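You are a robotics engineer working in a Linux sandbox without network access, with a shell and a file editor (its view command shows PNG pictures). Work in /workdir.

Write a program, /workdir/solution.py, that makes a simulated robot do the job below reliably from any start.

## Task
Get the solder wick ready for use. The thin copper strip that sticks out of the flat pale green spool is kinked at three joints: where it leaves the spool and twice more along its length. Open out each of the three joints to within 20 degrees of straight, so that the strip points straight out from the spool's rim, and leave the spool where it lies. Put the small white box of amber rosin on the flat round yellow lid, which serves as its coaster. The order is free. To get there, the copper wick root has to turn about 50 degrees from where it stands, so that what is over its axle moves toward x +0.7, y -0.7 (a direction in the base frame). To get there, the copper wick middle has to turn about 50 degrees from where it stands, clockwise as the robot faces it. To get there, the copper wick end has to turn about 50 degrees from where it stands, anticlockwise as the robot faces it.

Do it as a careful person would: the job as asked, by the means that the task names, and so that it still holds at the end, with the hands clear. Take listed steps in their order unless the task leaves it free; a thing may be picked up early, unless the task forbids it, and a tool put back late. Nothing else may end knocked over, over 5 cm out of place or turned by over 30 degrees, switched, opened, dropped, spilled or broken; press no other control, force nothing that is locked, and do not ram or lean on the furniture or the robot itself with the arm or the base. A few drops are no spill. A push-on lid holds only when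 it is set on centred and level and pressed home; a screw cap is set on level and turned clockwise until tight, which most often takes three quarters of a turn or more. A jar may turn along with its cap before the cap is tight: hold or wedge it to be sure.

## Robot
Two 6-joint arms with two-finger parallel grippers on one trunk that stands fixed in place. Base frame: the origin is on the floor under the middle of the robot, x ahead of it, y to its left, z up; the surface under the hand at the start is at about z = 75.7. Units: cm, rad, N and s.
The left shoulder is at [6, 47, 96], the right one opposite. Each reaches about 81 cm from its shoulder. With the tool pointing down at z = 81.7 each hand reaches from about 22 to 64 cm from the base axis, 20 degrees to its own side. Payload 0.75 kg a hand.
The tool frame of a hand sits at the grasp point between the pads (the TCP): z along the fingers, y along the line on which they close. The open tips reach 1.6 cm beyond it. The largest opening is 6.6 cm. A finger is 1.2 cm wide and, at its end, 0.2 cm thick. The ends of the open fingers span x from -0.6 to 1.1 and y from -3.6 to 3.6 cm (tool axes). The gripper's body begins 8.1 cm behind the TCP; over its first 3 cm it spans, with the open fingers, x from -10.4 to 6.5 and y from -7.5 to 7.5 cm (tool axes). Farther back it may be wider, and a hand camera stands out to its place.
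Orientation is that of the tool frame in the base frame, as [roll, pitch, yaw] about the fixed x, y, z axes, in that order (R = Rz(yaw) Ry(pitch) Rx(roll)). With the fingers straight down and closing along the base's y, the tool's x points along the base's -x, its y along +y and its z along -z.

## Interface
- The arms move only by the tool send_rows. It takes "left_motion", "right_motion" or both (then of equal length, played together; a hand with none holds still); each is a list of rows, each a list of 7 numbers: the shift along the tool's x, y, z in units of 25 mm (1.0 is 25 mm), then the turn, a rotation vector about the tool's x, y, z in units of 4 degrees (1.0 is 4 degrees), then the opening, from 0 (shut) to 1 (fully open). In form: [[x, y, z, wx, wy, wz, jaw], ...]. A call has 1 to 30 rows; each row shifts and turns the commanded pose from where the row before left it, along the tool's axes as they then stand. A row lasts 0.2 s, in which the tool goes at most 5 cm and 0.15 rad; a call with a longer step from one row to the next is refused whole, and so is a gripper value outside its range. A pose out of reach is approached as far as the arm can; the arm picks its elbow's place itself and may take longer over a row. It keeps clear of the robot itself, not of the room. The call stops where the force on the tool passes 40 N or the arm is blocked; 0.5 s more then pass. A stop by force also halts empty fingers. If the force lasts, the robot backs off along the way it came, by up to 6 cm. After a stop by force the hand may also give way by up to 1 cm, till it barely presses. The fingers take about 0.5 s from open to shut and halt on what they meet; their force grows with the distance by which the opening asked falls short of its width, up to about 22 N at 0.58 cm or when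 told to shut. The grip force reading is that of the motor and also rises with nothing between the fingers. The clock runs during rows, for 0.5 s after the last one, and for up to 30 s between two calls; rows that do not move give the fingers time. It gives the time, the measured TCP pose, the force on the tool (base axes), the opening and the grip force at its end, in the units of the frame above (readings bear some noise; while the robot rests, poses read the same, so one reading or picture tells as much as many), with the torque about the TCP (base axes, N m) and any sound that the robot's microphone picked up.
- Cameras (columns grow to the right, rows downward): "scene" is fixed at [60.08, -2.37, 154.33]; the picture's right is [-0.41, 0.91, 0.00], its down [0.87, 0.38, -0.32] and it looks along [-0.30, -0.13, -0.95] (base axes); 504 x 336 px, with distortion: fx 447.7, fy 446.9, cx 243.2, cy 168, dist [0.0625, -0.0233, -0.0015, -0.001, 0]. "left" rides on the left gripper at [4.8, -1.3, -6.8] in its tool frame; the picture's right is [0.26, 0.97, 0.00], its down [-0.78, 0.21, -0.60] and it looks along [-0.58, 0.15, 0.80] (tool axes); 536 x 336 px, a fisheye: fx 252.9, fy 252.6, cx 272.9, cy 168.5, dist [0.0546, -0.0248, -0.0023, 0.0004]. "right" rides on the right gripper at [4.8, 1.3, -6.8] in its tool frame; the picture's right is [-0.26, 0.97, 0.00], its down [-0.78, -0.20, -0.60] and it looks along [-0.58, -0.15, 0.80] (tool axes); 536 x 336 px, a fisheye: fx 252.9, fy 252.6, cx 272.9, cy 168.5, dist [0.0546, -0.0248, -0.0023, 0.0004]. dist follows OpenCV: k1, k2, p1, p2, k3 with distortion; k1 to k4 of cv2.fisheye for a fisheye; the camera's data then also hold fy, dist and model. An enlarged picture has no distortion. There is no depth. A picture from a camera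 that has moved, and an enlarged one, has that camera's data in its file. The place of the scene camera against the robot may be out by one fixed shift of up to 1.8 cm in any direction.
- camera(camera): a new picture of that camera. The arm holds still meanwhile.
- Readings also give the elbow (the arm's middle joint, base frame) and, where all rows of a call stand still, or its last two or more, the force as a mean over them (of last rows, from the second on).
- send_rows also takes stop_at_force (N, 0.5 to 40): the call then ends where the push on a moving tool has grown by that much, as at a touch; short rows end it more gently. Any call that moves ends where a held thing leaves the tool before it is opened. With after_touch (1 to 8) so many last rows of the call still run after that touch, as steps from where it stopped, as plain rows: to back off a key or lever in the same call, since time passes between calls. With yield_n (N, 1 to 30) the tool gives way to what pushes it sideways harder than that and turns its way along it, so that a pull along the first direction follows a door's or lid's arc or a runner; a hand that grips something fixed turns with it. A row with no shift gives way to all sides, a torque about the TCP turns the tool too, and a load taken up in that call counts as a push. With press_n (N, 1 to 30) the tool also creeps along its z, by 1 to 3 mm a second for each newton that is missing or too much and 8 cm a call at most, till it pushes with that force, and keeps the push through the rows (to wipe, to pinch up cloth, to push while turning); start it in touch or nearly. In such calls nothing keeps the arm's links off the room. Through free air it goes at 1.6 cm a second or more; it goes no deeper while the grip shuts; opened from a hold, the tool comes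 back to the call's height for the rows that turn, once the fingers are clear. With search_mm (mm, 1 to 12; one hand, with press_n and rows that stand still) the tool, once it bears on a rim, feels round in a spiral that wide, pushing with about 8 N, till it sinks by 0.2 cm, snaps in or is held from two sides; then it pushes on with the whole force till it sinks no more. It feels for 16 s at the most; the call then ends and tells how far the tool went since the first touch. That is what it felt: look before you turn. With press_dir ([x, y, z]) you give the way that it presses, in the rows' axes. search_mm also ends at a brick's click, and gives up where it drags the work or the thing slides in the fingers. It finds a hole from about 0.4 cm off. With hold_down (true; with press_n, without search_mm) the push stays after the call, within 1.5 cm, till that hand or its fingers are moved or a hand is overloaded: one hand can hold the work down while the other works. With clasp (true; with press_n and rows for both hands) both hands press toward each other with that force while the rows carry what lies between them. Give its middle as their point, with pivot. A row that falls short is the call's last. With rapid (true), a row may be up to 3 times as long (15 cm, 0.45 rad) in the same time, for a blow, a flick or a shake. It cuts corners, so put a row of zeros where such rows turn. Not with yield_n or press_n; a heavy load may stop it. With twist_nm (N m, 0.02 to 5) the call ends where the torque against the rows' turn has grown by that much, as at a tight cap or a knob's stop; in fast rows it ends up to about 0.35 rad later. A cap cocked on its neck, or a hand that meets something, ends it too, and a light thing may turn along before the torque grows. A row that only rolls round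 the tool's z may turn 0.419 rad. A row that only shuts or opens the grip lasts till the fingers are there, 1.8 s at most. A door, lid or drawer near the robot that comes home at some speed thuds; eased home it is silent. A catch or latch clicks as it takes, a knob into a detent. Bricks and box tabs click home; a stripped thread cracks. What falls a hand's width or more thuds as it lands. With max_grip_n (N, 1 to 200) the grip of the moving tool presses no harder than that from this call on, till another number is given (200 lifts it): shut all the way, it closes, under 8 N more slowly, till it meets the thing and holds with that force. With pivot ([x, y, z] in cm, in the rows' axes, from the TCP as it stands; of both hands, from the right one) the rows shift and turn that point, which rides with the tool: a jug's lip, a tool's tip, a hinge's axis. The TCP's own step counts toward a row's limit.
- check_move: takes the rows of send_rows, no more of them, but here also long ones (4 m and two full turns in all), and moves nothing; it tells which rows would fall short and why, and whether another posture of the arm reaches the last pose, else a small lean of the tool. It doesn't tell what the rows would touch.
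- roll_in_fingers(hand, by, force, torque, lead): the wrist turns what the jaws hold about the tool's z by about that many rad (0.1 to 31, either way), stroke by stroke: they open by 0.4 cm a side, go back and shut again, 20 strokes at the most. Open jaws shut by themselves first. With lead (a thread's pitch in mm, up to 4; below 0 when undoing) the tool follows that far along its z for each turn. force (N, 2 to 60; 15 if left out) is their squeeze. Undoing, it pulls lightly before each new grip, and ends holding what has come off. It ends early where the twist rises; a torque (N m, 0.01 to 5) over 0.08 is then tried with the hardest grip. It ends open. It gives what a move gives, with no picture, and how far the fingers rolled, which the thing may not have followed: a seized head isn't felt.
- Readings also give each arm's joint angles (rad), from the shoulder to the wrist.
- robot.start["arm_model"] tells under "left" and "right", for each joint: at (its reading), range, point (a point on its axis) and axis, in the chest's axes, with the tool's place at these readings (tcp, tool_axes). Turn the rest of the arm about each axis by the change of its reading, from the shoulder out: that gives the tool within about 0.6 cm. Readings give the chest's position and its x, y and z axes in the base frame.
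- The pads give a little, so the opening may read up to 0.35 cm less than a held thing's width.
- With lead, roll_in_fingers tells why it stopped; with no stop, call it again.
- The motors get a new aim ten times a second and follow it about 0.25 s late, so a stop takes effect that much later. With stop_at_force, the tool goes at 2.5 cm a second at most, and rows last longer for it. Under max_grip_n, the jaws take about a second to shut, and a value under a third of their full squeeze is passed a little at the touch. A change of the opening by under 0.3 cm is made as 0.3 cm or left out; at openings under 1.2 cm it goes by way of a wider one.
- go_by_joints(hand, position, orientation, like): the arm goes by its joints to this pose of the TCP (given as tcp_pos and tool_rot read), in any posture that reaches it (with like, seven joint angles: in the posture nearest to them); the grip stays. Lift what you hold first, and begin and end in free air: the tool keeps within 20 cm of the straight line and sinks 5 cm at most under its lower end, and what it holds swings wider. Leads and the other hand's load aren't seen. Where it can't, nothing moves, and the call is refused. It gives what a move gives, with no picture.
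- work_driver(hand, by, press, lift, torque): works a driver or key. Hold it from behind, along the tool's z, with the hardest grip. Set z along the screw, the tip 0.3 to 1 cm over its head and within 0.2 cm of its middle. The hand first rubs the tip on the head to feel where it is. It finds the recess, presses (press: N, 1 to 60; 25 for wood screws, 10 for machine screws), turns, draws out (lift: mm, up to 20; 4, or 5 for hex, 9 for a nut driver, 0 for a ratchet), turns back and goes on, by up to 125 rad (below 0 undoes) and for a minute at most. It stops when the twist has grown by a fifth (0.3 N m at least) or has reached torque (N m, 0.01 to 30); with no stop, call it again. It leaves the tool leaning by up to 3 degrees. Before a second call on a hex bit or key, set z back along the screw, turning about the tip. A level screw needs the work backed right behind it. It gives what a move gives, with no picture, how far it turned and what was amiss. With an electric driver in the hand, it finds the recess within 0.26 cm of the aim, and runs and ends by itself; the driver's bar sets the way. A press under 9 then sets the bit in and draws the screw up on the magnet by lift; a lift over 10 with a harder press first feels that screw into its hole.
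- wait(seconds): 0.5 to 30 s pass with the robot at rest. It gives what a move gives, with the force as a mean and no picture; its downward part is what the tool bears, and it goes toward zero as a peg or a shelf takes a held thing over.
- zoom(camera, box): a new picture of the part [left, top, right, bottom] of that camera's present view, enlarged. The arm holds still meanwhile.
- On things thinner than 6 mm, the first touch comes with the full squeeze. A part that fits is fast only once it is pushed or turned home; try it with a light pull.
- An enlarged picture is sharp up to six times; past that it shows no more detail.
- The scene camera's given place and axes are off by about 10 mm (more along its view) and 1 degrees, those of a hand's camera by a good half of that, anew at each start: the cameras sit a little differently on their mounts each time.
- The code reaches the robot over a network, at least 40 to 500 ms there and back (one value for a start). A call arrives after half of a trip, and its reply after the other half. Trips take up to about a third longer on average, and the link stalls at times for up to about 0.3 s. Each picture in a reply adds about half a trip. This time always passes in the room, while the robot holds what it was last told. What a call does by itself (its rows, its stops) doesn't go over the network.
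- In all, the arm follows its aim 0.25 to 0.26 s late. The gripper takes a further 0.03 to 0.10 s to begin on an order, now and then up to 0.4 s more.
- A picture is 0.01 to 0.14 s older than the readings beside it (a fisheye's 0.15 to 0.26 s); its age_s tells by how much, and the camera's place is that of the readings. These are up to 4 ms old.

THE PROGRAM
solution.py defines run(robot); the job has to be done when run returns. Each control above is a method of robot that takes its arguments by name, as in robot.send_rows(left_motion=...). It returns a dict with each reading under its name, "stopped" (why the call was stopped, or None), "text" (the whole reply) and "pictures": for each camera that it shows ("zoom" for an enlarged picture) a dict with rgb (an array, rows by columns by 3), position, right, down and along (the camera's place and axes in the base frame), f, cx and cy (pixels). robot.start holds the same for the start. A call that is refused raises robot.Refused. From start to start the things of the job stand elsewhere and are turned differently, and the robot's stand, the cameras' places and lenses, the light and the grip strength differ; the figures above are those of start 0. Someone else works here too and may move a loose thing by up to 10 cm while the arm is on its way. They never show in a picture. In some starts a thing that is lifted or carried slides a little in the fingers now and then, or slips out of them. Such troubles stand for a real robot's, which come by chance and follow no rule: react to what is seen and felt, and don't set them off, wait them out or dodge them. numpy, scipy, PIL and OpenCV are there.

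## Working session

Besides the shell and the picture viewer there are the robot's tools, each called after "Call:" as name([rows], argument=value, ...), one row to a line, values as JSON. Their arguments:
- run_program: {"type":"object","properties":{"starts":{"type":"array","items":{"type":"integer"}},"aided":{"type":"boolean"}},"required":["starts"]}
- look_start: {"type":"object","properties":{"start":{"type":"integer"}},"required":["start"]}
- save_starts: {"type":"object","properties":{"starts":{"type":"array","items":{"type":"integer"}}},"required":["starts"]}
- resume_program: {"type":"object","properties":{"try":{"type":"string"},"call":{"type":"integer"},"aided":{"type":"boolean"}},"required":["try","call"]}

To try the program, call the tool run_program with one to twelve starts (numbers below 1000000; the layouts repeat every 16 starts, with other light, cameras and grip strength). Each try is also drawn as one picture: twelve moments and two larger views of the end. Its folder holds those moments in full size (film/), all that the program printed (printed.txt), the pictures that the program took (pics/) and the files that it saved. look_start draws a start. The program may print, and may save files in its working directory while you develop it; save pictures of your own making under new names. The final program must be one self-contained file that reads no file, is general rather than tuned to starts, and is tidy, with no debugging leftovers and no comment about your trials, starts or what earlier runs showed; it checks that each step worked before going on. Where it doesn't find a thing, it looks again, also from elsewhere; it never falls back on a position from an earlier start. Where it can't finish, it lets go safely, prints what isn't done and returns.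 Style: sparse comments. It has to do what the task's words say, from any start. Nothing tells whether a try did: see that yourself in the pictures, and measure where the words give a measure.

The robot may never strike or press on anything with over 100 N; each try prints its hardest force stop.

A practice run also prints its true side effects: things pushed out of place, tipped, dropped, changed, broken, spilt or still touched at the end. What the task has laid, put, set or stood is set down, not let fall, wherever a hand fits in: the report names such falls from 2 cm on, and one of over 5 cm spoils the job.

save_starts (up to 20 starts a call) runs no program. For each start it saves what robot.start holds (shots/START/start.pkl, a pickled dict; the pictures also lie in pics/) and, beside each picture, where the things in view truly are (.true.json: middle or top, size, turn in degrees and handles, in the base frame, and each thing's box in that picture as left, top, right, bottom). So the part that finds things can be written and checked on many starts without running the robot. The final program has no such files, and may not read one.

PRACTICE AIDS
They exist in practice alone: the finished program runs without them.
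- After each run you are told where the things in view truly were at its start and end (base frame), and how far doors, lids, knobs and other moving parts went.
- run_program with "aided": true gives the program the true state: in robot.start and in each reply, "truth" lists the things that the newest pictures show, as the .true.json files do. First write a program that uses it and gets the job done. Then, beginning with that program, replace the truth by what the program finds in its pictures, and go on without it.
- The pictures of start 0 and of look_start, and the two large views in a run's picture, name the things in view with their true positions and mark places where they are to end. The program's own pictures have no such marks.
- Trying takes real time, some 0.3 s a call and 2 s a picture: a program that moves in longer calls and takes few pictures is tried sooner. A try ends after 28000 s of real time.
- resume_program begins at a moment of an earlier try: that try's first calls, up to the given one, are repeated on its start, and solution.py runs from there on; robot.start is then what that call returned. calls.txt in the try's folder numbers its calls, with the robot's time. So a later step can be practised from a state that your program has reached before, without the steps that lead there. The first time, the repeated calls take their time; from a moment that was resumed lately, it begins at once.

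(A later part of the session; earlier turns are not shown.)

```bash
cd /workdir/dev; cat p3.py
```

```text
# ---------------------------------------------------------------- things
# A thing is measured by laying a model of its edges over the picture. A state of the model is
# [x, y, z, yaw, tilt about x, tilt about y]; the tilts take up the error of a hand's readings.

class Thing:
    """Where a thing stands: the middle of its underside, its heading and the strip's kinks."""

    def __init__(self, at, yaw=0.0, kinks=(0.0, 0.0, 0.0), clarity=1.0):
        self.at, self.yaw = np.array(at, float), yaw
        self.kinks, self.clarity = np.array(kinks, float), clarity

    def place(self, points):
        return self.at + np.asarray(points, float) @ turn("z", self.yaw).T


def strip_joints(kinks):
    """The strip's three joints and its end, in the spool's axes."""
    kinks = np.asarray(kinks, float)
    joints, axes = [STRIP_ROOT + 0 * kinks], np.eye(3)
    for length, swerve, kink in zip(STRIP_LENGTHS, STRIP_SWERVES, kinks.T):
        axes = axes @ turn("ZY", np.stack(np.broadcast_arrays(swerve, -kink), -1))
        joints.append(joints[-1] + length * axes[..., 0])
    return np.stack(joints, -2)


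def along_strip(kinks, lengths):
    joints, marks = strip_joints(kinks), np.cumsum([0, *STRIP_LENGTHS])
    return np.stack([np.interp(lengths, marks, joints[:, k]) for k in range(3)], -1)


def pieces(corners, count):
    """The lines between successive corners, each cut into pieces: (..., piece, its two ends, 3)."""
    a, b = corners[..., :-1, None, None, :], corners[..., 1:, None, None, :]
    parts = (np.arange(count)[:, None, None] + np.array([[0], [1]])) / count
    return (a + (b - a) * parts).reshape(*corners.shape[:-2], -1, 2, 3)


def circle(radius, height, count=48):
    points = ring(radius * (1 + (np.pi / count)**2 / 3), count, height)
    return pieces(np.vstack([points, points[:1]]), 1)


def search(score, guess, spread, widths, size=150):
    """The best state within three spreads of the guess, by evolution under an ever sharper score."""
    random = np.random.default_rng(0)

    def loss(steps, width):
        return 0.004 * np.sum(steps**2, 1) - score(guess + steps * spread, width)

    steps = random.normal(size=(20 * size, len(guess))).clip(-3, 3) * (spread > 0)
    steps = steps[np.argsort(loss(steps, widths[0]))[:size]]
    for width in np.geomspace(*widths, 100):
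        leader = steps[random.integers(size // 3, size=size)]
        a, b = steps[random.integers(size, size=(2, size))]
        trials = np.clip(steps + random.uniform(0.1, 0.9, (size, 1)) * (leader - steps + a - b), -3, 3)
        old, new = loss(steps, width), loss(trials, width)
        steps = np.where((new < old)[:, None], trials, steps)[np.argsort(np.minimum(old, new))]
    return guess + steps[0] * spread


class Match:
    """Reads an image along the edges of a model, for many states at once."""

    def __init__(self, view, image, guess):
        self.view, self.guess, self.scale = view, guess, view.scale(guess.at)
        self.image = np.array(image, np.float32)
        self.image[view.hidden > 0] = np.nan

    @staticmethod
    def axes(states):
        return turn("zxy", states[:, 3:6])

    def camera(self, states):
        """Where the camera is, in the model's axes."""
        return np.einsum("nij,ni->nj", self.axes(states), self.view.at - states[:, :3])

    def pixels(self, states, points):
        points = points.reshape(len(points), -1, 3) @ self.axes(states).transpose(0, 2, 1)
        return self.view.pixels(states[:, None, :3] + points)

    def read(self, states, points):
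        return sample(self.image, self.pixels(states, points[None]), np.nan)

    def beside(self, states, edges, *offsets):
        """The image's mean along each edge, at each of these distances to its left."""
        ends = self.pixels(states, edges if edges.ndim == 4 else edges[None])
        a, run = ends[:, ::2], ends[:, 1::2] - ends[:, ::2]
        points = a + run * np.array([1 / 6, 1 / 2, 5 / 6])[:, None, None, None]
        left = unit(run)[..., ::-1] * (self.scale, -self.scale)
        return [sample(self.image, points + offset * left, np.nan).mean(0) for offset in offsets]

    def step(self, states, edges, width):
        width = max(width, 1.2 / self.scale)
        left, right = self.beside(states, edges, width, -width)
        return np.nan_to_num(left - right)

    def fit(self, score, doubt, yaw_doubt, blur):
        loose = self.view.pivot is not None
        spread = np.array([doubt, doubt, min(doubt, 0.7) * loose, yaw_doubt, 3.5 * loose, 3.5 * loose])
        return search(score, np.array([*self.guess.at, self.guess.yaw, 0, 0]), spread, (blur, 0.035))[None]

    def thing(self, state, *strip):
        """The thing as it stands against the fingertips once the bench is taken as level."""
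        at = state[:3]
        if self.view.pivot is not None:
            at = self.view.pivot + (at - self.view.pivot) @ turn("xy", state[4:6])
        return Thing(at, wrap(state[3]), *strip)


def measure_lid(view, guess, doubt, _):
    match = Match(view, np.clip(tints(view.colour)[1] / -0.5, 0, 1), guess)
    foot, top = circle(LID_RADIUS, 0.05), circle(LID_RADIUS - 0.05, LID_HEIGHT - 0.03)

    def outline(states):
        near = match.camera(states) @ foot.mean(1).T > LID_RADIUS**2
        return np.where(near[..., None, None], foot, top)

    best = match.fit(lambda states, width: match.step(states, outline(states), width).mean(1), doubt, 0, 0.5)
    steps = np.subtract(*match.beside(best, outline(best), 0.2, -0.2))
    steps = steps[np.isfinite(steps)]
    return match.thing(best[0]) if len(steps) > 14 and np.mean(steps > 0.25) > 0.65 else None


def measure_box(view, guess, doubt, yaw_doubt):
    match = Match(view, np.log(view.colour), guess)
    half = BOX_SIZE / 2
    edges, faces = [], []
    for axis, first, second in itertools.product(range(3), (-1, 1), (-1, 1)):
        normals = np.roll(np.eye(3), -axis, 0)[1:] * [[first], [second]]
        ends = (normals.sum(0) + np.outer((-1, 1), np.eye(3)[axis]) + UP) * half
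        count = round(BOX_SIZE[axis] / 0.7)
        edges.append(pieces(ends, count))
        faces += [normals] * count
    edges, faces = np.vstack(edges), np.array(faces)
    near, far, side = WINDOW
    rim = np.array([(near, -side), (far, -side), (far, side), (near, side), (near, -side)])
    rim = pieces(np.column_stack([rim, np.full(5, BOX_SIZE[2])]), 3)
    window = grid((0.4, 1.15, 1.9), (-0.5, 0, 0.5), [BOX_SIZE[2]])
    cover = grid((-0.2, -1.1, -1.9), (-0.6, 0, 0.6), [BOX_SIZE[2]])

    def amber(states):
        inside = match.read(states, window)
        return np.nan_to_num(np.clip((inside[..., 0] - inside[..., 1]) / 0.5, 0, 1)).mean(1)

    def score(states, width):
        facing = np.einsum("efk,nk->nef", faces, match.camera(states) - half * UP) > np.abs(faces) @ half
        strength = np.linalg.norm(match.step(states, edges, width), axis=-1)
        outline = np.average(strength / (strength + 0.1 + 0.4 * width), 1, facing.any(-1))
        recess = -match.step(states, rim, width)[..., 2]
        recess = np.maximum(recess, -0.4 * recess)  # glare can make the rosin lighter than its rim
        white = np.nan_to_num(np.clip(1 - 2 * np.ptp(match.read(states, cover), axis=-1), 0, 1)).mean(1)
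        return outline + 0.5 * (recess / (recess + 0.25)).mean(1) + 0.2 * (amber(states) + white)

    best = match.fit(score, doubt, yaw_doubt, 0.2)
    return match.thing(best[0]) if score(best, 0.06) > 1.15 and amber(best) > 0.15 else None


def measure_spool(view, guess, doubt, yaw_doubt):
    red, blue, _ = tints(view.colour)
    label = Match(view, np.clip(red / -0.3, 0, 1), guess)
    outer, inner = (circle(radius, SPOOL_HEIGHT) for radius in LABEL_RADII)
    rims = np.vstack([outer[:, ::-1], inner[::2]])
    best = label.fit(lambda states, width: label.step(states, rims, width).mean(1), doubt, 0, 0.27)
    if label.step(best, rims, 0.06).mean() < 0.3:
        return None
    copper = Match(view, np.clip((red - 0.3 * blue) / 0.6, 0, 1), guess)

    def score(states, width):
        """For states that also hold the slopes of the strip's three pieces."""
        joints = strip_joints(np.diff(states[:, 6:], prepend=0))
        beyond = joints[:, 3:] + (joints[:, 3:] - joints[:, 2:3]) * [[0.05], [0.3]]
        edges = np.concatenate([pieces(joints, 4), beyond[:, None]], 1)
        offsets = (-0.14 - width, -width / 2, width / 2, 0.14 + width)
        out_right, right, left, out_left = copper.beside(states, edges, *offsets)
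        ridge = np.nan_to_num((left + right) / 2 - np.maximum(out_left, out_right))
        return ridge[:, :-1].mean(1) - 0.15 * ridge[:, -1].clip(0) - 0.5 * excess(0, joints[..., 2]).sum(1)

    spread = np.array([0, 0, 0, yaw_doubt, 0, 0, 30, 30, 30])
    state = search(score, np.array([*best[0], 25, 10, 25]), spread, (0.16, 0.1))
    return label.thing(state, np.diff(state[6:], prepend=0), score(state[None], 0.08)[0])


# For each thing: how it is measured, and the middle and radius of what has to be in the picture.
MODELS = {"spool": (measure_spool, (2.3, -0.3, 0.5), 6.3), "lid": (measure_lid, (0, 0, 0.5), 5.0),
          "box": (measure_box, (0, 0, 1.0), 4.2)}


def sight(look, name, guess, doubt, yaw_doubt):
    """Measures the thing in an enlarged picture of its surroundings; None where it is not there."""
    measure, middle, radius = MODELS[name]
    if yaw_doubt > 30:
        middle, radius = (0, 0, middle[2]), radius + middle[0]
    return measure(look(guess.place(middle), radius + doubt), guess, doubt, yaw_doubt)
```

```bash
cd /workdir/dev; cat p4.py p5.py
```

```text
# ---------------------------------------------------------------- arms
# A pose is [x, y, z, yaw, lean, roll] of the point between the fingertips. With all angles zero
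# the fingers point down; a lean takes the wrist and the camera back against the yaw's heading.

TIP, TIP_HALF_WIDTH, FULL_OPENING = 1.6, 0.48, 6.6
GATE_HEIGHT = 9.0
# How far each joint's aim may stray to either side before the joint overcomes its friction.
PLAY = np.array([0.14, 1.3, 0.4, 0.1, 0.22, 0.15])
NEAR_ENOUGH = np.array([0.09, 0.09, 0, 0.4, 0.4, 0.4])


def attitude(poses):
    poses = np.asarray(poses, float)
    angles = (poses[..., 3:] * (1, -1, 1)).reshape(-1, 3)
    axes = Rotation.from_euler("ZYX", angles, degrees=True).as_matrix() * (-1, 1, -1)
    return axes.reshape(poses.shape[:-1] + (3, 3))


def forearm_axes(joints):
    return turn("ZY", (joints[0], 90 - joints[1] + joints[2]))


def moved(poses, shift):
    poses = np.array(poses, float)
    poses[..., :3] += shift
    return poses


def backed(poses, height):
    """The poses drawn up by that much and back the way they lean, which keeps the work in view."""
    down = attitude(poses)[..., 2]
    return moved(poses, height * (0.7 * down / down[..., 2:] + 0.3 * UP))


def extent(change):
    """Size of a change of pose in cm, a turn counted by how far it swings the wrist."""
    return np.linalg.norm(change[:3]) + 0.35 * np.abs(change[3:]).sum()


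def gripper_outline(opening):
    """Points on the gripper's hull, in tool axes from between the fingertips."""
    corners = [(0.5 + 0.29 * up, opening / 2 + 0.15 + 0.42 * up, -up) for up in (0, 1, 2.2, 4, 6.6)]
    corners += [(2.5, y, -up) for y in (3.8, 7.6) for up in (8.8, 12)] + [(3, 3, -18), (3, 3, -22)]
    corners += [(-x, y, z) for x, y, z in corners]
    corners += [(-10.8, 3, -10.4), (-11.6, 3, -13), (-7, 3, -10.4), (-7, 3, -15.8),
                (5.7, 2.8, -8.6), (6.8, 2.8, -8.8), (6.8, 2.8, -11)]
    return np.array(corners + [(x, -y, z) for x, y, z in corners], float)


class Hand:
    """An arm and its camera. Its places are those of the scene camera: its readings less a shift."""

    def __init__(self, robot, side):
        self.robot, self.side = robot, side
        start = robot.start
        model = start["arm_model"][side]
        joints = np.array(model["point"], float)
        self.shoulder = start["chest position"] + joints[1] @ np.array(start["chest axes"])
        self.upper_arm = np.linalg.norm(joints[3] - joints[1])
        self.forearm = np.linalg.norm(joints[5] - joints[3])
        self.length = np.linalg.norm(model["tcp"] - joints[5]) + TIP
        outward = np.sign(self.shoulder[1])
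        self.rest = np.array([12, 19 * outward, 97, -35 * outward, 0, 0], float)
        self.lookout = np.array([30, 7 * outward, 90], float)
        self.shift, self.camera_offset = np.zeros(3), None
        self.read(start)
        self.aim, self.opening, self.slack = self.pose.copy(), FULL_OPENING, 0 * PLAY
        self.mounted = View(start["pictures"][side]), self.pose[:3].copy(), self.axes

    def read(self, reply):
        self.axes = Rotation.from_euler("xyz", reply[self.side + "_tool_rot"]).as_matrix()
        self.pose = self.pose_of(reply[self.side + "_tcp_pos"] + TIP * self.axes[:, 2] - self.shift, self.axes)
        self.width = reply[self.side + "_grip_width"]

    def pose_of(self, tips, axes):
        angles = Rotation.from_matrix(axes * (-1, 1, -1)).as_euler("ZYX", degrees=True)
        return self.unwound(np.concatenate([tips, angles * (1, -1, 1)]))

    def align(self, error):
        """Takes up the difference between where this hand and the scene camera see a thing."""
        self.shift = self.shift + error
        self.pose, self.aim, self.rest, self.lookout, self.shoulder = (
            moved(place, -error) for place in (self.pose, self.aim, self.rest, self.lookout, self.shoulder))

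    def unwound(self, poses):
        """The same poses with the yaw counted the way that the wrist can turn to it."""
        poses = np.array(poses, float)
        span = poses[..., :3] - self.length * attitude(poses)[..., 2] - self.shoulder
        azimuth = bearing(span)
        poses[..., 3] = azimuth + wrap(poses[..., 3] - azimuth)
        return poses

    def joints(self, pose):
        """Angles of the shoulder (round and up), the elbow and the wrist (roll, bend and twist)."""
        axes, upper, fore = attitude(pose), self.upper_arm, self.forearm
        span = pose[:3] - self.length * axes[:, 2] - self.shoulder
        elbow = np.arccos(np.clip((span @ span - upper**2 - fore**2) / (2 * upper * fore), -1, 1))
        up = np.arcsin(unit(span)[2]) + np.arctan2(fore * np.sin(elbow), upper + fore * np.cos(elbow))
        arm = [bearing(span), np.degrees(up), np.degrees(elbow)]
        return np.append(arm, Rotation.from_matrix(forearm_axes(arm).T @ axes).as_euler("ZYZ", degrees=True))

    def pose_at(self, joints):
        upper, fore = turn("ZY", (joints[0], 90 - joints[1])), forearm_axes(joints)
        axes = fore @ turn("ZYZ", joints[3:])
        span = self.upper_arm * upper + self.forearm * fore + self.length * axes
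        return self.pose_of(self.shoulder + span[:, 2], axes)

    def posture(self, poses):
        """Points on the arm's hull, and a measure of how near the joints come to their limits."""
        axes = attitude(poses)
        wrist = poses[..., :3] - self.length * axes[..., 2]
        out = unit(wrist - self.shoulder)
        span = np.linalg.norm(wrist - self.shoulder, axis=-1)
        spare = self.upper_arm + self.forearm - span
        along = np.minimum((self.upper_arm**2 + span**2 - self.forearm**2) / (2 * span),
                           self.upper_arm - 0.01)[..., None]
        elbow = (self.shoulder + along * out
                 + np.sqrt(self.upper_arm**2 - along**2) * unit(UP - out * out[..., 2:]))
        forearm = unit(wrist - elbow)
        bend = angle_between(forearm, axes[..., 2])
        twist = angle_between(unit(np.cross(forearm, axes[..., 2])), axes[..., 1])
        strain = (0.5 * excess(3.6, spare)**2 + (excess(twist, 120) / 30)**2
                  + (excess(25, bend) / 5)**2 + (excess(bend, 110) / 5)**2)
        hinge = unit(np.cross(UP, out))
        corner = elbow + 5.5 * np.cross(unit(elbow - self.shoulder), hinge)
        hull = [(point, 7) for point in (corner, (corner + elbow) / 2, elbow, elbow + 5 * forearm)]
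        hull += [(elbow + part * (wrist - elbow), 2.5) for part in (0.33, 0.5, 0.67, 0.83, 1)]
        hull = [point + side * half * hinge for point, half in hull for side in (-1, 0, 1)]
        return np.stack(hull, -2), strain + 100 * ((spare < 1) | (twist > 166))

    def gate(self, poses):
        """Where the hand passes between travel and its work at that pose."""
        inward = unit((self.shoulder - poses[..., :3]) * (1, 1, 0))
        behind = unit(attitude(poses)[..., 0] * (1, 1, 0))
        return moved(backed(poses, BENCH + GATE_HEIGHT - poses[..., 2:3]), inward + 1.5 * behind)

    def move(self, *poses, opening=None, pace=2.8, rest=0):
        """Goes through the poses, by so many cm a row, and then stands still for some rows."""
        self.opening = self.opening if opening is None else opening
        path = [self.aim]
        for pose in poses:
            path += list(np.linspace(path[-1], pose, int(extent(pose - path[-1]) / pace) + 2)[1:])
        path = np.array(path + path[-1:] * rest)
        axes = attitude(path)
        shifts = np.einsum("nij,ni->nj", axes[:-1], np.diff(path[:, :3] - TIP * axes[..., 2], axis=0))
        turns = Rotation.from_matrix(axes[:-1].transpose(0, 2, 1) @ axes[1:]).as_rotvec(degrees=True)
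        jaw = np.full(len(turns), self.opening / FULL_OPENING)
        rows = np.column_stack([shifts / 2.5, turns / 4, jaw]).tolist()
        for change in np.diff([self.joints(pose) for pose in path], axis=0):
            self.slack = np.clip(self.slack + wrap(change), -PLAY, PLAY)
        for first in range(0, len(rows), 30):
            reply = self.robot.send_rows(**{self.side + "_motion": rows[first:first + 30]})
            self.read(reply)
            self.aim = path[min(first + 30, len(rows))]
            if reply["stopped"] or np.linalg.norm(self.aim[:3] - self.pose[:3]) > 5.5:
                self.aim, self.slack = self.pose.copy(), 0 * PLAY
                raise Trouble(f"the {self.side} hand fell short: {reply['stopped'] or 'out of reach'}")

    def step_to(self, pose):
        """Takes up the play of the joints that turn back, then turns each by what it still lacks."""
        pose = pose - np.clip(pose - self.pose, -NEAR_ENOUGH, NEAR_ENOUGH)
        lack = wrap(self.joints(pose) - self.joints(self.pose))
        lack[np.abs(lack) < 0.06] = 0
        taut = self.joints(self.aim) + np.where(lack == 0, 0, np.sign(lack) * PLAY - self.slack)
        self.move(self.pose_at(taut), self.pose_at(taut + lack), pace=1.8)

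    def glide(self, pose, step=0.7, within=0.6):
        """Goes to the pose along a straight line, in steps that each make up for the last one's error."""
        for point in np.linspace(self.pose, pose, int(extent(pose - self.pose) / step) + 2)[1:]:
            self.step_to(point)
        for _ in range(3):
            if np.linalg.norm(pose[:3] - self.pose[:3]) > within:
                self.step_to(pose)

    def touch_down(self, pose):
        """Sinks toward the pose, and on below it, till something bears the hand; then lets up."""
        start, step = self.pose, 0.25
        free_aim, lost = self.aim, 0.0
        while self.pose[2] > pose[2] - 2.5:
            height = self.pose[2]
            part = np.clip((start[2] - height + step) / max(start[2] - pose[2], 0.1), 0, 1)
            point = start + part * (pose - start)
            point[2] = height - step
            self.step_to(point)
            lost += self.pose[2] - point[2]
            if height - self.pose[2] > 0.6 * step:
                free_aim, lost = self.aim, 0.0
            elif lost > np.interp(self.pose[2] - pose[2], (0, 0.8), (0.65, 2.2)):
                self.move(free_aim)
                return
        raise Trouble(f"the {self.side} hand met nothing where it went down")

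    def rise(self, height):
        self.glide(moved(self.pose, height * UP), step=0.8)

    def park(self):
        if self.pose[2] < BENCH + GATE_HEIGHT - 2.5:
            self.rise(1.5)
            self.move(moved(self.gate(self.aim), 1.5 * UP), pace=2)
        if extent(self.aim - self.rest) > 0.1:
            self.move(self.rest)

    def face(self, point):
        """Turns the camera from the lookout so that it sees the point between the open fingers."""
        way = point - self.lookout
        lean = np.degrees(np.arctan2(np.hypot(*way[:2]), -way[2])) - 30
        pose = self.unwound([*self.lookout, bearing(way), lean, 0])
        self.move(pose, opening=FULL_OPENING, rest=2)

    def look(self, centre, radius, load=None):
        """An enlarged picture of what lies within the radius of that point."""
        first, tips, axes = self.mounted
        box = first.frame(tips + axes @ self.axes.T @ (centre - self.pose[:3]), radius)
        return self.view(self.robot.zoom(camera=self.side, box=box)["pictures"]["zoom"], load)

    def view(self, picture, load=None):
        offset = np.zeros(3) if self.camera_offset is None else self.camera_offset
        view = View(picture, self.axes @ offset - self.shift, self.pose[:3])
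        inner = self.width / 2 - 0.08
        finger = [(x * (0.55 + 0.27 * up), y, 0.05 - up) for up in (0, 5.5) for x in (-1, 1)
                  for y in (inner, inner + 0.26 + 0.36 * up)]
        for part in (finger, np.multiply(finger, (1, -1, 1)), *([] if load is None else [load])):
            view.hide(self.pose[:3] + part @ self.axes.T)
        return view

    def find_own_tips(self, backdrop):
        """Measures where the camera truly sits, from the dark fingertips against the bench."""
        xs, ys = np.arange(-3, 3.6, 0.02), np.arange(-6.6, 6.6, 0.02)
        plane = np.stack(np.broadcast_arrays(xs[:, None], ys, 0.0), -1)
        brightest, found = 0.0, np.full(3, np.inf)
        for aside in ((-3, 0, 0), (-1, 4, 0), (-2, -4, 0), (3, 1, 0), (-5, 7, 0), (-5, -7, 0)):
            self.face(backdrop + aside)
            view = self.look(self.pose[:3], 6.4)
            colour = sample(view.colour, view.pixels(self.pose[:3] + plane @ self.axes.T))
            brightest = np.maximum(brightest, colour.max(-1))
            camera = (view.at - self.pose[:3]) @ self.axes
            before, found = found, camera_offset(brightest, xs, ys, camera, self.width)
            if np.linalg.norm(found - before) < 0.08:
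                self.camera_offset = found
                return
        raise Trouble(f"the {self.side} camera does not show the fingertips clearly")


def camera_offset(light, xs, ys, camera, opening):
    """How far the camera is off its given place, from a picture redrawn in the fingertips' plane."""
    dark = cv2.morphologyEx((light < 0.55).astype(np.uint8), cv2.MORPH_OPEN, np.ones((3, 3)))
    _, labels = cv2.connectedComponents(dark)
    fronts, insides = [], []
    for side in (-1, 1):
        roots = labels[:, side * ys > 4.5]
        if not roots.any():
            return np.full(3, np.nan)
        rows, columns = np.nonzero(labels == np.bincount(roots[roots > 0]).argmax())
        x, y = xs[rows], side * ys[columns]
        inside = y[x > x.max() - 1.2].min()
        fronts.append(x[y < inside + 0.3].max())
        insides.append(side * inside)
    scale = (insides[1] - insides[0]) / opening
    if not 0.75 < scale < 1.3 or abs(fronts[1] - fronts[0]) > 0.3:
        return np.full(3, np.nan)
    seen = np.array([np.mean(fronts) - TIP_HALF_WIDTH * scale, np.mean(insides), 0])
    return -camera - (seen - camera) / scale


# ---------------------------------------------------------------- plans

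PEAK, VALLEY, END = 1.45, 3.05, 4.3
GRIP_HEIGHT, GRIP_DEPTH = 1.45, 0.7
CARRY_HEIGHT = 2.4
RELAY_COST, HOPELESS = 5.0, 60.0


class Room:
    """Distance maps and heights of all that stands on the bench."""

    def __init__(self, chart, cabinet, mat, things):
        self.chart, self.things, self.solids = chart, things, {}
        self.microscope = [(mat + a, mat + b, radius) for a, b, radius in MICROSCOPE]
        beside_mat = chart.points[..., 1] - mat[1]
        self.solids["mat"] = ((beside_mat - 1.0).astype(np.float32), MAT_HEIGHT, 0.0)
        self.solids["clutter"] = ((beside_mat + 3.0).astype(np.float32), CLUTTER_HEIGHT, 0.0)
        if cabinet.any():
            outside, inside = (cv2.distanceTransform(mask.astype(np.uint8), cv2.DIST_L2, 5)
                               for mask in (~cabinet, cabinet))
            self.solids["cabinet"] = ((outside - inside) * chart.cell, CABINET_HEIGHT, 0.5)
        spool, box = things["spool"], things["box"]
        strip = Thing(spool.place(STRIP_ROOT + (STRIP_LENGTHS.sum() / 2, 0, 0)), spool.yaw)
        self.add("spool", spool, (0, 0), SPOOL_RADIUS, SPOOL_HEIGHT)
        self.add("strip", strip, (STRIP_LENGTHS.sum() / 2, 0), 0.1, strip_joints(spool.kinks)[:, 2].max())
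        self.add("lid", things["lid"], (0, 0), LID_RADIUS, LID_HEIGHT)
        self.add("box", box, BOX_SIZE[:2] / 2, 0, box.at[2] - BENCH + BOX_SIZE[2])

    def add(self, name, thing, half, radius, height):
        out = np.abs(((self.chart.points - thing.at) @ turn("z", thing.yaw))[..., :2]) - half
        field = np.linalg.norm(np.maximum(out, 0), axis=-1) + np.minimum(out.max(-1), 0) - radius
        self.solids[name] = (field.astype(np.float32), height, 0.0)

    def gap(self, name, points):
        field, height, doubt = self.solids[name]
        beside, over = self.chart.read(field, points), points[..., 2] - BENCH - height
        return np.where((beside > 0) & (over > 0), np.hypot(beside, over), np.maximum(beside, over)) - doubt

    def microscope_gap(self, points):
        gaps = []
        for a, b, radius in self.microscope:
            part = np.clip((points - a) @ (b - a) / np.sum((b - a)**2), 0, 1)[..., None]
            gaps.append(np.linalg.norm(points - a - part * (b - a), axis=-1) - radius)
        return np.min(gaps, axis=0)

    def cost(self, hand, poses, outline, touching=()):
        """How badly each pose strains the arm or crowds what stands about."""
        arm, cost = hand.posture(poses)
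        points = poses[..., None, :3] + outline @ np.swapaxes(attitude(poses), -1, -2)
        margin = 0.5 + 0.13 * np.linalg.norm(outline, axis=-1)
        high = outline[:, 2] < -3
        cost = cost + 4 * excess(margin[high], points[..., high, 2] - BENCH).max(-1)**2
        for name in self.solids.keys() - set(touching):
            cost = cost + excess(margin, self.gap(name, points)).max(-1)**2
        gap = self.microscope_gap(np.concatenate([arm, points[..., high, :]], -2)).min(-1)
        return cost + 0.7 * excess(3.5, gap)**2

    def cost_of_visit(self, hand, poses, outline, touching):
        """The worst cost on the way from the hand's rest down to each pose."""
        gates = hand.gate(poses)
        way = [gates + part * (hand.rest - gates) for part in (0.3, 0.15, 0)] + [backed(poses, 3), poses]
        return self.cost(hand, np.stack(way), outline, touching).max(0)


def posed(hand, points, angles):
    return hand.unwound(np.concatenate(np.broadcast_arrays(points, angles), -1))


def plan_press(room, hands):
    """Cost, hand and angles for pressing on the strip with the edge of the shut tips across it."""
    spool = room.things["spool"]
    spots = spool.place(along_strip((0, 0, 0), (PEAK, END)))
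    choices = grid((-90, 90), (-24, -12, 0, 12, 24), range(-10, 26, 5), range(-30, 31, 6))
    side, askew, lean, roll = choices.T
    angles = np.column_stack([spool.yaw + side + askew, lean, roll])
    options = []
    for hand in hands:
        poses = posed(hand, spots[:, None], angles)
        cost = room.cost_of_visit(hand, poses, gripper_outline(0), ["strip"])
        cost = cost.max(0) + (askew / 25)**2 + (lean / 13)**2 + (roll / 25)**2
        options.append((cost.min(), hand, poses[0, cost.argmin(), 3:] - (spool.yaw, 0, 0)))
    return min(options, key=lambda option: option[0])


class Grip:
    """A way to hold the box: the hand's turn against it and its lean."""

    def __init__(self, hand, across, askew, lean):
        self.hand, self.across, self.lean = hand, across + askew, lean
        self.width = BOX_SIZE[1] if across % 180 == 0 else BOX_SIZE[0]
        self.opening = min(self.width + 3.2, FULL_OPENING)
        self.cost = ((self.width > BOX_SIZE[1]) + (lean / (40 if lean > 0 else 20))**2
                     + (excess(lean, 33) / 7)**2 + abs(askew) / 10 * self.width / BOX_SIZE[1])

    def pose(self, at, yaw):
        """The hand's pose where the box stands there with that heading."""
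        angles = np.stack(np.broadcast_arrays(yaw + self.across, self.lean, 0.0), -1)
        pose = posed(self.hand, at + GRIP_HEIGHT * UP, angles)
        return moved(pose, GRIP_DEPTH * attitude(pose)[..., 2])

    def load(self):
        """Points on the hull of the held box, in tool axes, with room for it to slide."""
        pose = self.pose(np.zeros(3), 0.0)
        corners = grid((-0.55, 0, 0.55), (-0.6, 0.6), (-0.1, 1)) * BOX_SIZE
        return (corners - pose[:3]) @ attitude(pose)

    def cost_at(self, room, at, yaw, touching):
        return room.cost_of_visit(self.hand, self.pose(at, yaw), gripper_outline(self.opening), touching)

    def route(self, room, start, at, tried=4):
        """Cost and poses of the best way to carry the box from the hand's pose to that spot."""
        yaws = np.arange(0.0, 360, 7.5)
        ends = self.pose(at, yaws)
        costs = self.cost_at(room, at, yaws, ["box", "lid"]) + ((ends[:, 3] - start[3]) / 120)**2
        level = self.pose((BENCH + CARRY_HEIGHT) * UP, 0.0)[2]
        outline, options = np.vstack([gripper_outline(self.width), self.load()]), []
        for k in np.argsort(costs)[:tried]:
            for back, higher in ((0, 0), (4, 0), (8, 0), (0, 2), (6, 2)):
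                way = np.array([start, moved((start + ends[k]) / 2, (-back, 0, 0)), ends[k]])
                way[:, 2] = level + higher
                poses = np.linspace(way[:2], way[1:], 5)
                cost = room.cost(self.hand, poses, outline, ["box"]).max()
                options.append((costs[k] + 0.5 * cost + 0.05 * back + 0.5 * higher, way))
        return min(options, key=lambda option: option[0])


def relay_spot(room, hands):
    """A free place among the things that both arms reach with ease."""
    corners = np.array([thing.at for thing in room.things.values()])
    low, high = corners.min(0) - (3, 1, 0), corners.max(0) + (0, 1, 0)
    spots = grid(np.arange(low[0], high[0]), np.arange(low[1], high[1]), [BENCH])
    free = np.min([room.gap(name, spots) for name in room.solids], axis=0)
    far = np.max([np.linalg.norm(spots - hand.shoulder, axis=1) for hand in hands], axis=0)
    return spots[np.argmin(far + 3 * excess(5.5, free)**2)]


def plan_box(room, hands):
    """Cost, hand, grip and target of the box's next move: to the lid, or within the other arm's reach."""
    box, lid = room.things["box"], room.things["lid"]
    choices = itertools.product(hands, (0, 90, 180, 270), (0, -8, 8, -16, 16), range(-12, 46, 3))
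    grips = [Grip(*choice) for choice in choices]
    picks = [grip.cost + grip.cost_at(room, box.at, box.yaw, ["box"]) for grip in grips]
    targets = [(0, lid.at + LID_HEIGHT * UP)]
    relay = relay_spot(room, hands)
    if apart(relay, box.at) > 5:
        targets.append((RELAY_COST, relay))
    best = (HOPELESS, None, None, None)
    for extra, target in targets:
        for k in np.argsort(picks):
            if picks[k] + extra >= best[0]:
                break
            grip = grips[k]
            cost = picks[k] + extra + grip.route(room, grip.pose(box.at, box.yaw), target, 1)[0]
            if cost < best[0]:
                best = (cost, grip.hand, grip, target)
    return best
```

```bash
cd /workdir/dev; cat p6.py d2.py mk.sh
```

```text
# ---------------------------------------------------------------- job

ROUNDS = 16
ANY_YAW = 90.0
MOVED = 3.0
CROWDED = 8.0
CENTRED, ON_LID = 1.1, 2.0
STRAIGHT, FLAT_KINKS = 20.0, np.array([-4.0, 2.0, 0.0])


class Job:
    def __init__(self, robot):
        self.robot = robot
        self.hands = [Hand(robot, side) for side in ("left", "right")]
        self.things, self.fixtures, self.room = {}, None, None
        self.straight_at = None
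        self.placings = 0

    def undone(self):
        left = []
        if self.straight_at is None:
            left.append("straighten the strip")
        if self.box_error() > ON_LID:
            left.append("put the box on the lid")
        return left

    def box_error(self):
        return apart(self.things["box"].at, self.things["lid"].at) if self.things else np.inf

    def work(self):
        """Takes stock and does one step; True once nothing is left to do."""
        self.survey()
        box_done = self.box_error() < (CENTRED if self.placings < 2 else ON_LID)
        if self.straight_at is None:
            cost, hand, angles = self.choose(plan_press)
            if cost < CROWDED or box_done or plan_box(self.room, self.hands)[0] > cost + CROWDED:
                self.straighten(hand, angles)
                return False
        elif box_done:
            return True
        self.move_box(*self.choose(plan_box)[1:])
        return False

    def clear(self):
        """Takes both hands away, the lower one first."""
        for hand in sorted(self.hands, key=lambda hand: hand.pose[2]):
            if hand.opening == 0 and hand.width > 1:
                hand.touch_down(np.array([*hand.pose[:2], BENCH + GRIP_HEIGHT, *hand.pose[3:]]))
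                hand.move(opening=min(hand.width + 2, FULL_OPENING), rest=3)
            hand.park()

    # ------------------------------------------------------------ looking

    def survey(self):
        self.clear()
        scene = View(self.robot.camera(camera="scene")["pictures"]["scene"])

        def look(centre, radius):
            return View(self.robot.zoom(camera="scene", box=scene.frame(centre, radius))["pictures"]["zoom"])

        before, found, spots = self.things, {}, spot_things(scene)
        for name in MODELS:
            for spot in (spots[name], before[name].at if name in before else None):
                if spot is not None and found.get(name) is None:
                    found[name] = self.examine(look, name, spot, found)
            found[name] = found.get(name) or self.look_round(name, found)
        self.things = found
        if self.fixtures is None:
            chart = Chart(scene, (47, 0, BENCH), (37, 50), 0.25)
            self.fixtures = chart, find_cabinet(chart, found), find_mat(chart, found)
        spool = found["spool"]
        if self.straight_at is not None and apart(self.straight_at, spool.place(strip_joints((0, 0, 0))[3])) > 2.5:
            self.straight_at = None
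        # From above, the kinks cannot be told; a strip not known to lie flat is given its full height.
        spool.kinks = np.array([50, -50, 50]) if self.straight_at is None else FLAT_KINKS
        self.room = Room(*self.fixtures, found)

    @staticmethod
    def examine(look, name, spot, found):
        """Measures a thing of which only the rough place is known."""
        raised = name == "box" and apart(spot, found["lid"].at) < LID_RADIUS + 0.7
        thing = sight(look, name, Thing([*spot[:2], BENCH + LID_HEIGHT * raised]), 1.2, ANY_YAW)
        if thing is None or thing.clarity < 0.4:
            return None
        raised = name == "box" and apart(thing.at, found["lid"].at) < LID_RADIUS
        thing.at[2] = BENCH + LID_HEIGHT * raised
        return thing

    def look_round(self, name, found):
        """Seeks with the hands' cameras what the scene camera does not show."""
        for hand in self.hands:
            points = grid((45, 58), np.sign(hand.lookout[1]) * np.array([0, 12]), [BENCH])
            if hand.camera_offset is None:
                self.calibrate(hand, found.get("spool"), points[0])
            for point in points:
                hand.face(point)
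                picture = self.robot.camera(camera=hand.side)["pictures"][hand.side]
                spot = spot_things(hand.view(picture))[name]
                thing = None if spot is None else self.examine(hand.look, name, spot, found)
                if thing is not None:
                    hand.park()
                    return thing
            hand.park()
        raise Trouble(f"no camera shows the {name}")

    @staticmethod
    def calibrate(hand, spool, backdrop):
        hand.find_own_tips(backdrop)
        seen = spool and sight(hand.look, "spool", spool, 1.8, 5)
        if seen and apart(seen.at, spool.at) < 1.5 * MOVED:
            hand.align(seen.at - spool.at)

    def choose(self, planner):
        """The planner's choice, made with the chosen hand's camera calibrated."""
        while True:
            plan = planner(self.room, self.hands)
            cost, hand = plan[:2]
            if cost >= HOPELESS:
                raise Trouble("neither hand can get there safely")
            if hand.camera_offset is not None:
                return plan
            self.calibrate(hand, self.things["spool"], self.things["spool"].at)
            hand.park()

    def meet(self, hand, name, pose, opening):
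        """Brings the hand to its gate and aligns it on the thing, unless that was moved meanwhile."""
        known = self.things[name]
        hand.move(hand.gate(pose), opening=opening, rest=2)
        seen = sight(hand.look, name, known, 1.1, 6)
        if seen is None or apart(seen.at, known.at) > MOVED:
            raise Trouble(f"the {name} is no longer where it was")
        hand.align(seen.at - known.at)
        return Thing(known.at, seen.yaw if seen.clarity > 0.8 else known.yaw, known.kinks)

    @staticmethod
    def follow(hand, name, known, doubt, look=None):
        hand.move(rest=1)
        seen = sight(look or hand.look, name, known, doubt, 4)
        if seen is None:
            raise Trouble(f"the {hand.side} camera lost the {name}")
        return seen

    # ------------------------------------------------------------ strip

    def straighten(self, hand, angles):
        """Presses the strip down on the bench, joint by joint, till it is seen to be straight."""
        def pose_at(spool, kinks, mark):
            return posed(hand, spool.place(along_strip(kinks, mark)), angles + (spool.yaw, 0, 0))

        def inspect(spool):
            views = []
            for mark, ahead, height in ((2.8, 1.4, 5.0), (3.8, 2.5, 6.5), (1.6, 0.5, 7.5)):
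                pose = pose_at(spool, (0, 0, 0), mark)
                hand.glide(moved(backed(pose, height), ahead * heading(pose[3])), step=3, within=1.0)
                views.append(self.follow(hand, "spool", spool, 0.7))
                if views[-1].clarity > 0.86:
                    break
            spool = max(views, key=lambda seen: seen.clarity)
            if spool.clarity < 0.55:
                raise Trouble("the strip does not show clearly")
            return spool

        spool = self.things["spool"]
        spool = inspect(self.meet(hand, "spool", pose_at(spool, (0, 0, 0), VALLEY), 0))
        for _ in range(6):
            if np.abs(spool.kinks - FLAT_KINKS).max() < 12:
                break
            # Tips that came down on a steep slope would squeeze the strip away, and the spool with it.
            peak, valley, end = strip_joints(spool.kinks)[1:, 2]
            mark = VALLEY if valley > 0.6 else PEAK if 4 * peak > end else END
            start, end = pose_at(spool, spool.kinks, mark), pose_at(spool, (0, 0, 0), mark)
            hand.glide(moved(start, 1.5 * UP), step=1.5)
            hand.glide(moved(start, 0.5 * UP), within=0.3)
            hand.touch_down(end)
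            hand.rise(1.5)
            spool = inspect(spool)
        if np.abs(spool.kinks).max() > STRAIGHT - 3:
            raise Trouble(f"the strip is still kinked by {np.abs(spool.kinks).max():.0f} degrees")
        self.straight_at = spool.place(strip_joints((0, 0, 0))[3])

    # ------------------------------------------------------------ box

    def move_box(self, hand, grip, target):
        box = self.things["box"]
        box = self.meet(hand, "box", grip.pose(box.at, box.yaw), grip.opening)
        for height in (4.5, 2.8):
            hand.glide(backed(grip.pose(box.at, box.yaw), height), step=2.5)
            box = self.follow(hand, "box", box, 0.5)
        pick = grip.pose(box.at, box.yaw)
        hand.glide(pick, within=0.3)
        hand.move(opening=0, rest=4)
        if abs(hand.width - grip.width) > 0.45:
            hand.move(opening=grip.opening, rest=3)
            raise Trouble("the fingers did not close on the box")

        way = grip.route(self.room, pick, target)[1]
        hand.rise(way[0, 2] - hand.pose[2])
        self.carry(hand, grip, way[1:])
        end = grip.pose(target, way[2, 3] - grip.across)
        if target[2] > BENCH:
            hand.move(rest=1)
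            lid = sight(lambda *area: hand.look(*area, grip.load()), "lid", self.things["lid"], 1.0, 0)
            if lid is None:
                self.carry(hand, grip, way[1::-1])
                self.set_down(hand, grip, pick)
                raise Trouble("the lid is no longer where it was")
            end = moved(end, lid.at - self.things["lid"].at)
            self.placings += 1
        self.set_down(hand, grip, end)

    @staticmethod
    def carry(hand, grip, way):
        for pose in way:
            hand.glide(pose, step=2.5)
            if hand.width < grip.width - 0.6:
                raise Trouble("the box slipped out of the fingers")

    def set_down(self, hand, grip, pose):
        self.carry(hand, grip, [np.array([*pose[:2], max(hand.pose[2], pose[2] + 1), *pose[3:]])])
        hand.touch_down(pose)
        hand.move(opening=grip.opening, rest=3)
        hand.rise(1.5)
        hand.glide(backed(pose, 3.5), step=1.5, within=1.0)


def run(robot):
    job = Job(robot)
    for _ in range(ROUNDS):
        try:
            if job.work():
                print("The strip is straight and the box stands on the lid.")
                return
        except (Trouble, robot.Refused) as trouble:
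            print(f"Looking again: {trouble}")
    try:
        job.survey()
    except (Trouble, robot.Refused) as trouble:
        print(f"No last look: {trouble}")
    print("Not done:", ", ".join(job.undone()) or "nothing")


# dev: logging only
import pickle
np.set_printoptions(precision=2, suppress=True, linewidth=160)
LOG, TRUTH, LINES, STEPS = [], {}, [], []
NAMES = {'spool': 'solder wick spool', 'lid': 'flux tub lid', 'box': 'rosin box'}


class Spy:
    def __init__(self, robot):
        self.r, self.start, self.Refused, self.n, self.clock, self.force = robot, robot.start, robot.Refused, 0, 0, None
    def __getattr__(self, n):
        f = getattr(self.r, n)
        def g(**k):
            r = f(**k); self.n += 1; self.clock = r.get('clock', self.clock)
            tr = r.get('truth') or []
            if isinstance(tr, dict): tr = tr.get('things', tr)
            for t in tr: TRUTH[t['name']] = t
            if n == 'send_rows':
                self.q = r[list(k)[0].split('_')[0] + '_joint angles']
                self.force = r[list(k)[0].split('_')[0] + '_contact_force']
                if r['stopped']: note('STOP', r['stopped'])
            if r.get('pictures'): self.last = list(r['pictures'].values())[0]
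            return r
        return g


def note(*a):
    LINES.append(f'{SPY.n:3d} ' + ' '.join(f'{x:.2f}' if isinstance(x, (float, np.floating)) else str(x) for x in a))


_sight = sight
def sight(look, name, guess, doubt, yaw_doubt):
    views = []
    def spy(*a):
        views.append(look(*a)); return views[0]
    r = _sight(spy, name, guess, doubt, yaw_doubt); v = views[0]
    LOG.append(dict(n=SPY.n, name=name, pic=SPY.last, at=v.at, pivot=v.pivot, hidden=np.packbits(v.hidden), guess=dict(guess.__dict__), doubt=doubt, yaw_doubt=yaw_doubt, result=r and dict(r.__dict__)))
    tk = [TRUTH.get('copper wick ' + n, {}).get('now') for n in ('root', 'middle', 'end')] if TRUTH and name == 'spool' and v.pivot is not None else ''
    if r is None: note('sight', len(LOG) - 1, name, 'scene' if v.pivot is None else 'hand', 'NONE')
    else: note('sight', len(LOG) - 1, name, *(['scene', r.at, round(r.yaw)] if v.pivot is None else ['hand', r.at - guess.at, round(wrap(r.yaw - guess.yaw))]), *([r.clarity, r.kinks.round(0), tk] if name == 'spool' and v.pivot is not None else []))
    return r


def traced(cls, name, say):
    f = getattr(cls, name)
    def g(self, *a, **k):
        r = f(self, *a, **k); note(name, *say(self, a, r)); return r
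    setattr(cls, name, g)

traced(Hand, 'touch_down', lambda h, a, r: [h.pose[:3] - a[0][:3], 'lag', h.pose[2] - h.aim[2], 'F', SPY.force, 'w', h.width])
traced(Hand, 'align', lambda h, a, r: [h.side, a[0], h.shift])
traced(Job, 'choose', lambda j, a, r: [r[0], r[1].side, *([r[2]] if len(r) == 3 else [r[2].width, r[2].across, r[2].lean, r[3]])])
_move = Hand.move
def move(self, *p, **k):
    _move(self, *p, **k)
    STEPS.append((SPY.n, self.side, self.pose + [*self.shift, 0, 0, 0], self.aim + [*self.shift, 0, 0, 0], np.array(SPY.force), self.width, self.upper_arm + self.forearm - np.linalg.norm(self.pose[:3] - self.length * self.axes[:, 2] - self.shoulder), np.degrees(SPY.q), getattr(self, 'point', None)))
    self.point = None
    if k.get('rest') == 4: note('grasp', self.width, self.pose[:3] - self.goal[:3])
Hand.move = move
_glide = Hand.glide
def glide(self, pose, **k):
    self.goal = pose; _glide(self, pose, **k)
    if k.get('within') == 0.3: note('glide', self.pose[:3] - pose[:3])
Hand.glide = glide
_step = Hand.step_to
def step_to(self, pose):
    self.point = pose + [*self.shift, 0, 0, 0]; _step(self, pose)
Hand.step_to = step_to
_print = print
def print(*a):
    note('>>', *a); _print(f'[{SPY.n}]', *a)
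_run = run
def run(robot):
    global SPY
    SPY = Spy(robot); del LOG[:], LINES[:], STEPS[:]
    try:
        _run(SPY)
    finally:
        top = max(STEPS, key=lambda s: np.linalg.norm(s[4])); note('max force', top[0], top[4], 'spare', top[6]); pickle.dump(STEPS, open('steps.pkl', 'wb'))
        pickle.dump(LOG, open('log.pkl', 'wb')); open('trace.txt', 'w').write('\n'.join(LINES) + '\n')
#!/bin/bash
cd /workdir/dev; cat "$@" > /workdir/solution.py; python3 -m py_compile /workdir/solution.py && wc -l /workdir/solution.py
```

```bash
cd /workdir/dev; sed -i 's/PLAY = np.array(\[0.14, 1.3,/PLAY = np.array([0.14, 1.2,/' p4.py; sed -i 's/len(steps) > 14 and/len(steps) > 8 and/' p3.py; ./mk.sh p1.py p2.py p3.py p4.py p5.py p6.py d2.py; cat rs.py; cat st.py; cat t4.py; ls /workdir/runs | tail -5
```

```text
1219 /workdir/solution.py
import sys,re,glob,pickle,numpy as np
np.set_printoptions(precision=1, suppress=True, linewidth=200)
for d in sorted(glob.glob(f'/workdir/runs/{sys.argv[1]}*_start*'),key=lambda d:(d.split('/')[-1][:3],int(d.split('start')[-1]))):
    try: L=pickle.load(open(d+'/log.pkl','rb')); T=open(d+'/trace.txt').read().splitlines()
    except Exception as e: print(d,e); continue
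    sc=lambda n:[l['result'] for l in L if l['name']==n and l['pivot'] is None and l['result']]
    sp,lid,box=sc('spool'),sc('lid'),sc('box')
    k=[l['result'] for l in L if l['name']=='spool' and l['pivot'] is not None and l['result'] and l['doubt']<1]
    al=[np.hypot(*map(float,re.findall(r'-?\d+\.\d*',t.split('[')[1])[:2])) for t in T if ' align ' in t]
    print(d.split('/')[-1],'spool %.1f/%.0f lid %.1f off %.1f'%(np.linalg.norm(sp[-1]['at']-sp[0]['at']),sp[-1]['yaw']-sp[0]['yaw'],np.linalg.norm(lid[-1]['at']-lid[0]['at']),np.linalg.norm((box[-1]['at']-lid[-1]['at'])[:2])),
      'kinks',k[-1]['kinks'].round(0) if k else None,'looks',len(k),'touch',sum('touch_down' in t for t in T),'align',np.array(al),'F %.0f'%np.linalg.norm(list(map(float,re.findall(r'-?\d+\.\d*',T[-1].split('[')[1].split(']')[0])))),'spare',T[-1].split()[-1],'NONE',sum('NONE' in t for t in T))
import sys,pickle,glob,numpy as np
np.set_printoptions(precision=2, suppress=True, linewidth=160, sign=' ', floatmode='fixed')
S=pickle.load(open(f'/workdir/runs/{sys.argv[1]}/steps.pkl','rb'))
for rng in sys.argv[2:]:
    a,b=map(int,rng.split('-')); p0=None
    for n,side,p,aim,F,w,spare,*more in S:
        if a<=n<=b:
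            if p0 is None: p0=p; print(side,p,'spare %.1f'%spare)
            print(n,(p-p0)[:3],'err',(p-more[1])[:3] if more and more[1] is not None else '-','lagz %.1f'%(p-aim)[2],'F',F.round(0).astype(int).tolist())
from t7 import *
def room_of(s):
    T=truth(s); v=View(start(s)['pictures']['scene']); f=spot_things(v); B=lambda n:np.array([*T[N[n]]['centre'][:2],75])
    sh=(f['lid']-B('lid'))*(1,1,0); v.at-=sh
    th={'spool':Thing(B('spool'),-45,(50,-50,50)),'lid':Thing(B('lid')),'box':Thing(B('box'),T[N['box']]['yaw'])}
    ch=Chart(v,(47,0,75),(37,50),0.25)
    arms=ch.morph(ch.morph((tints(ch.colour)[2]<0.45)&(np.abs(tints(ch.colour)[1])<.1)&ch.seen,cv2.MORPH_OPEN,1.0),cv2.MORPH_DILATE,1.0); ch.seen&=~arms
    return (ch,find_cabinet(ch,th),B('spool')+(-12.9,-19.9,0)),th
if __name__=='__main__':
  for s in eval(sys.argv[1]):
    class R: start=start(s)
    hands=[Hand(R,h) for h in ('left','right')]
    fx,th=room_of(s); room=Room(*fx,th); t=time.time()
    c,h,a=plan_press(room,hands); print(s,'press %.1f'%c,h.side,a+[-45,0,0],end=' | ')
    th['spool'].kinks=np.array([-8,6,2]); room=Room(*fx,th)
    for k in range(2):
        c,h,g,tg=plan_box(room,hands); b=th['box']
        if g is None: print('HOPELESS'); break
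        p=g.pose(b.at,b.yaw); rc,way=g.route(room,p,tg)
        print('box %.1f'%c,g.hand.side,'w',g.width,'lean',g.lean,'yaw %.0f->%.0f'%(p[3],way[2,3]),'skew',wrap(g.across,90),'gap %.1f'%room.microscope_gap(g.hand.posture(p)[0]).min(),'up %.1f'%(way[0,2]-p[2]),'%.1fs'%(time.time()-t))
        if tg[2]>75.5: break
        th['box']=Thing(tg,way[2,3]-g.across); room=Room(*fx,th); print('    ',end='')
017_start110
017_start111
018_start101
018_start12
019_start101
```

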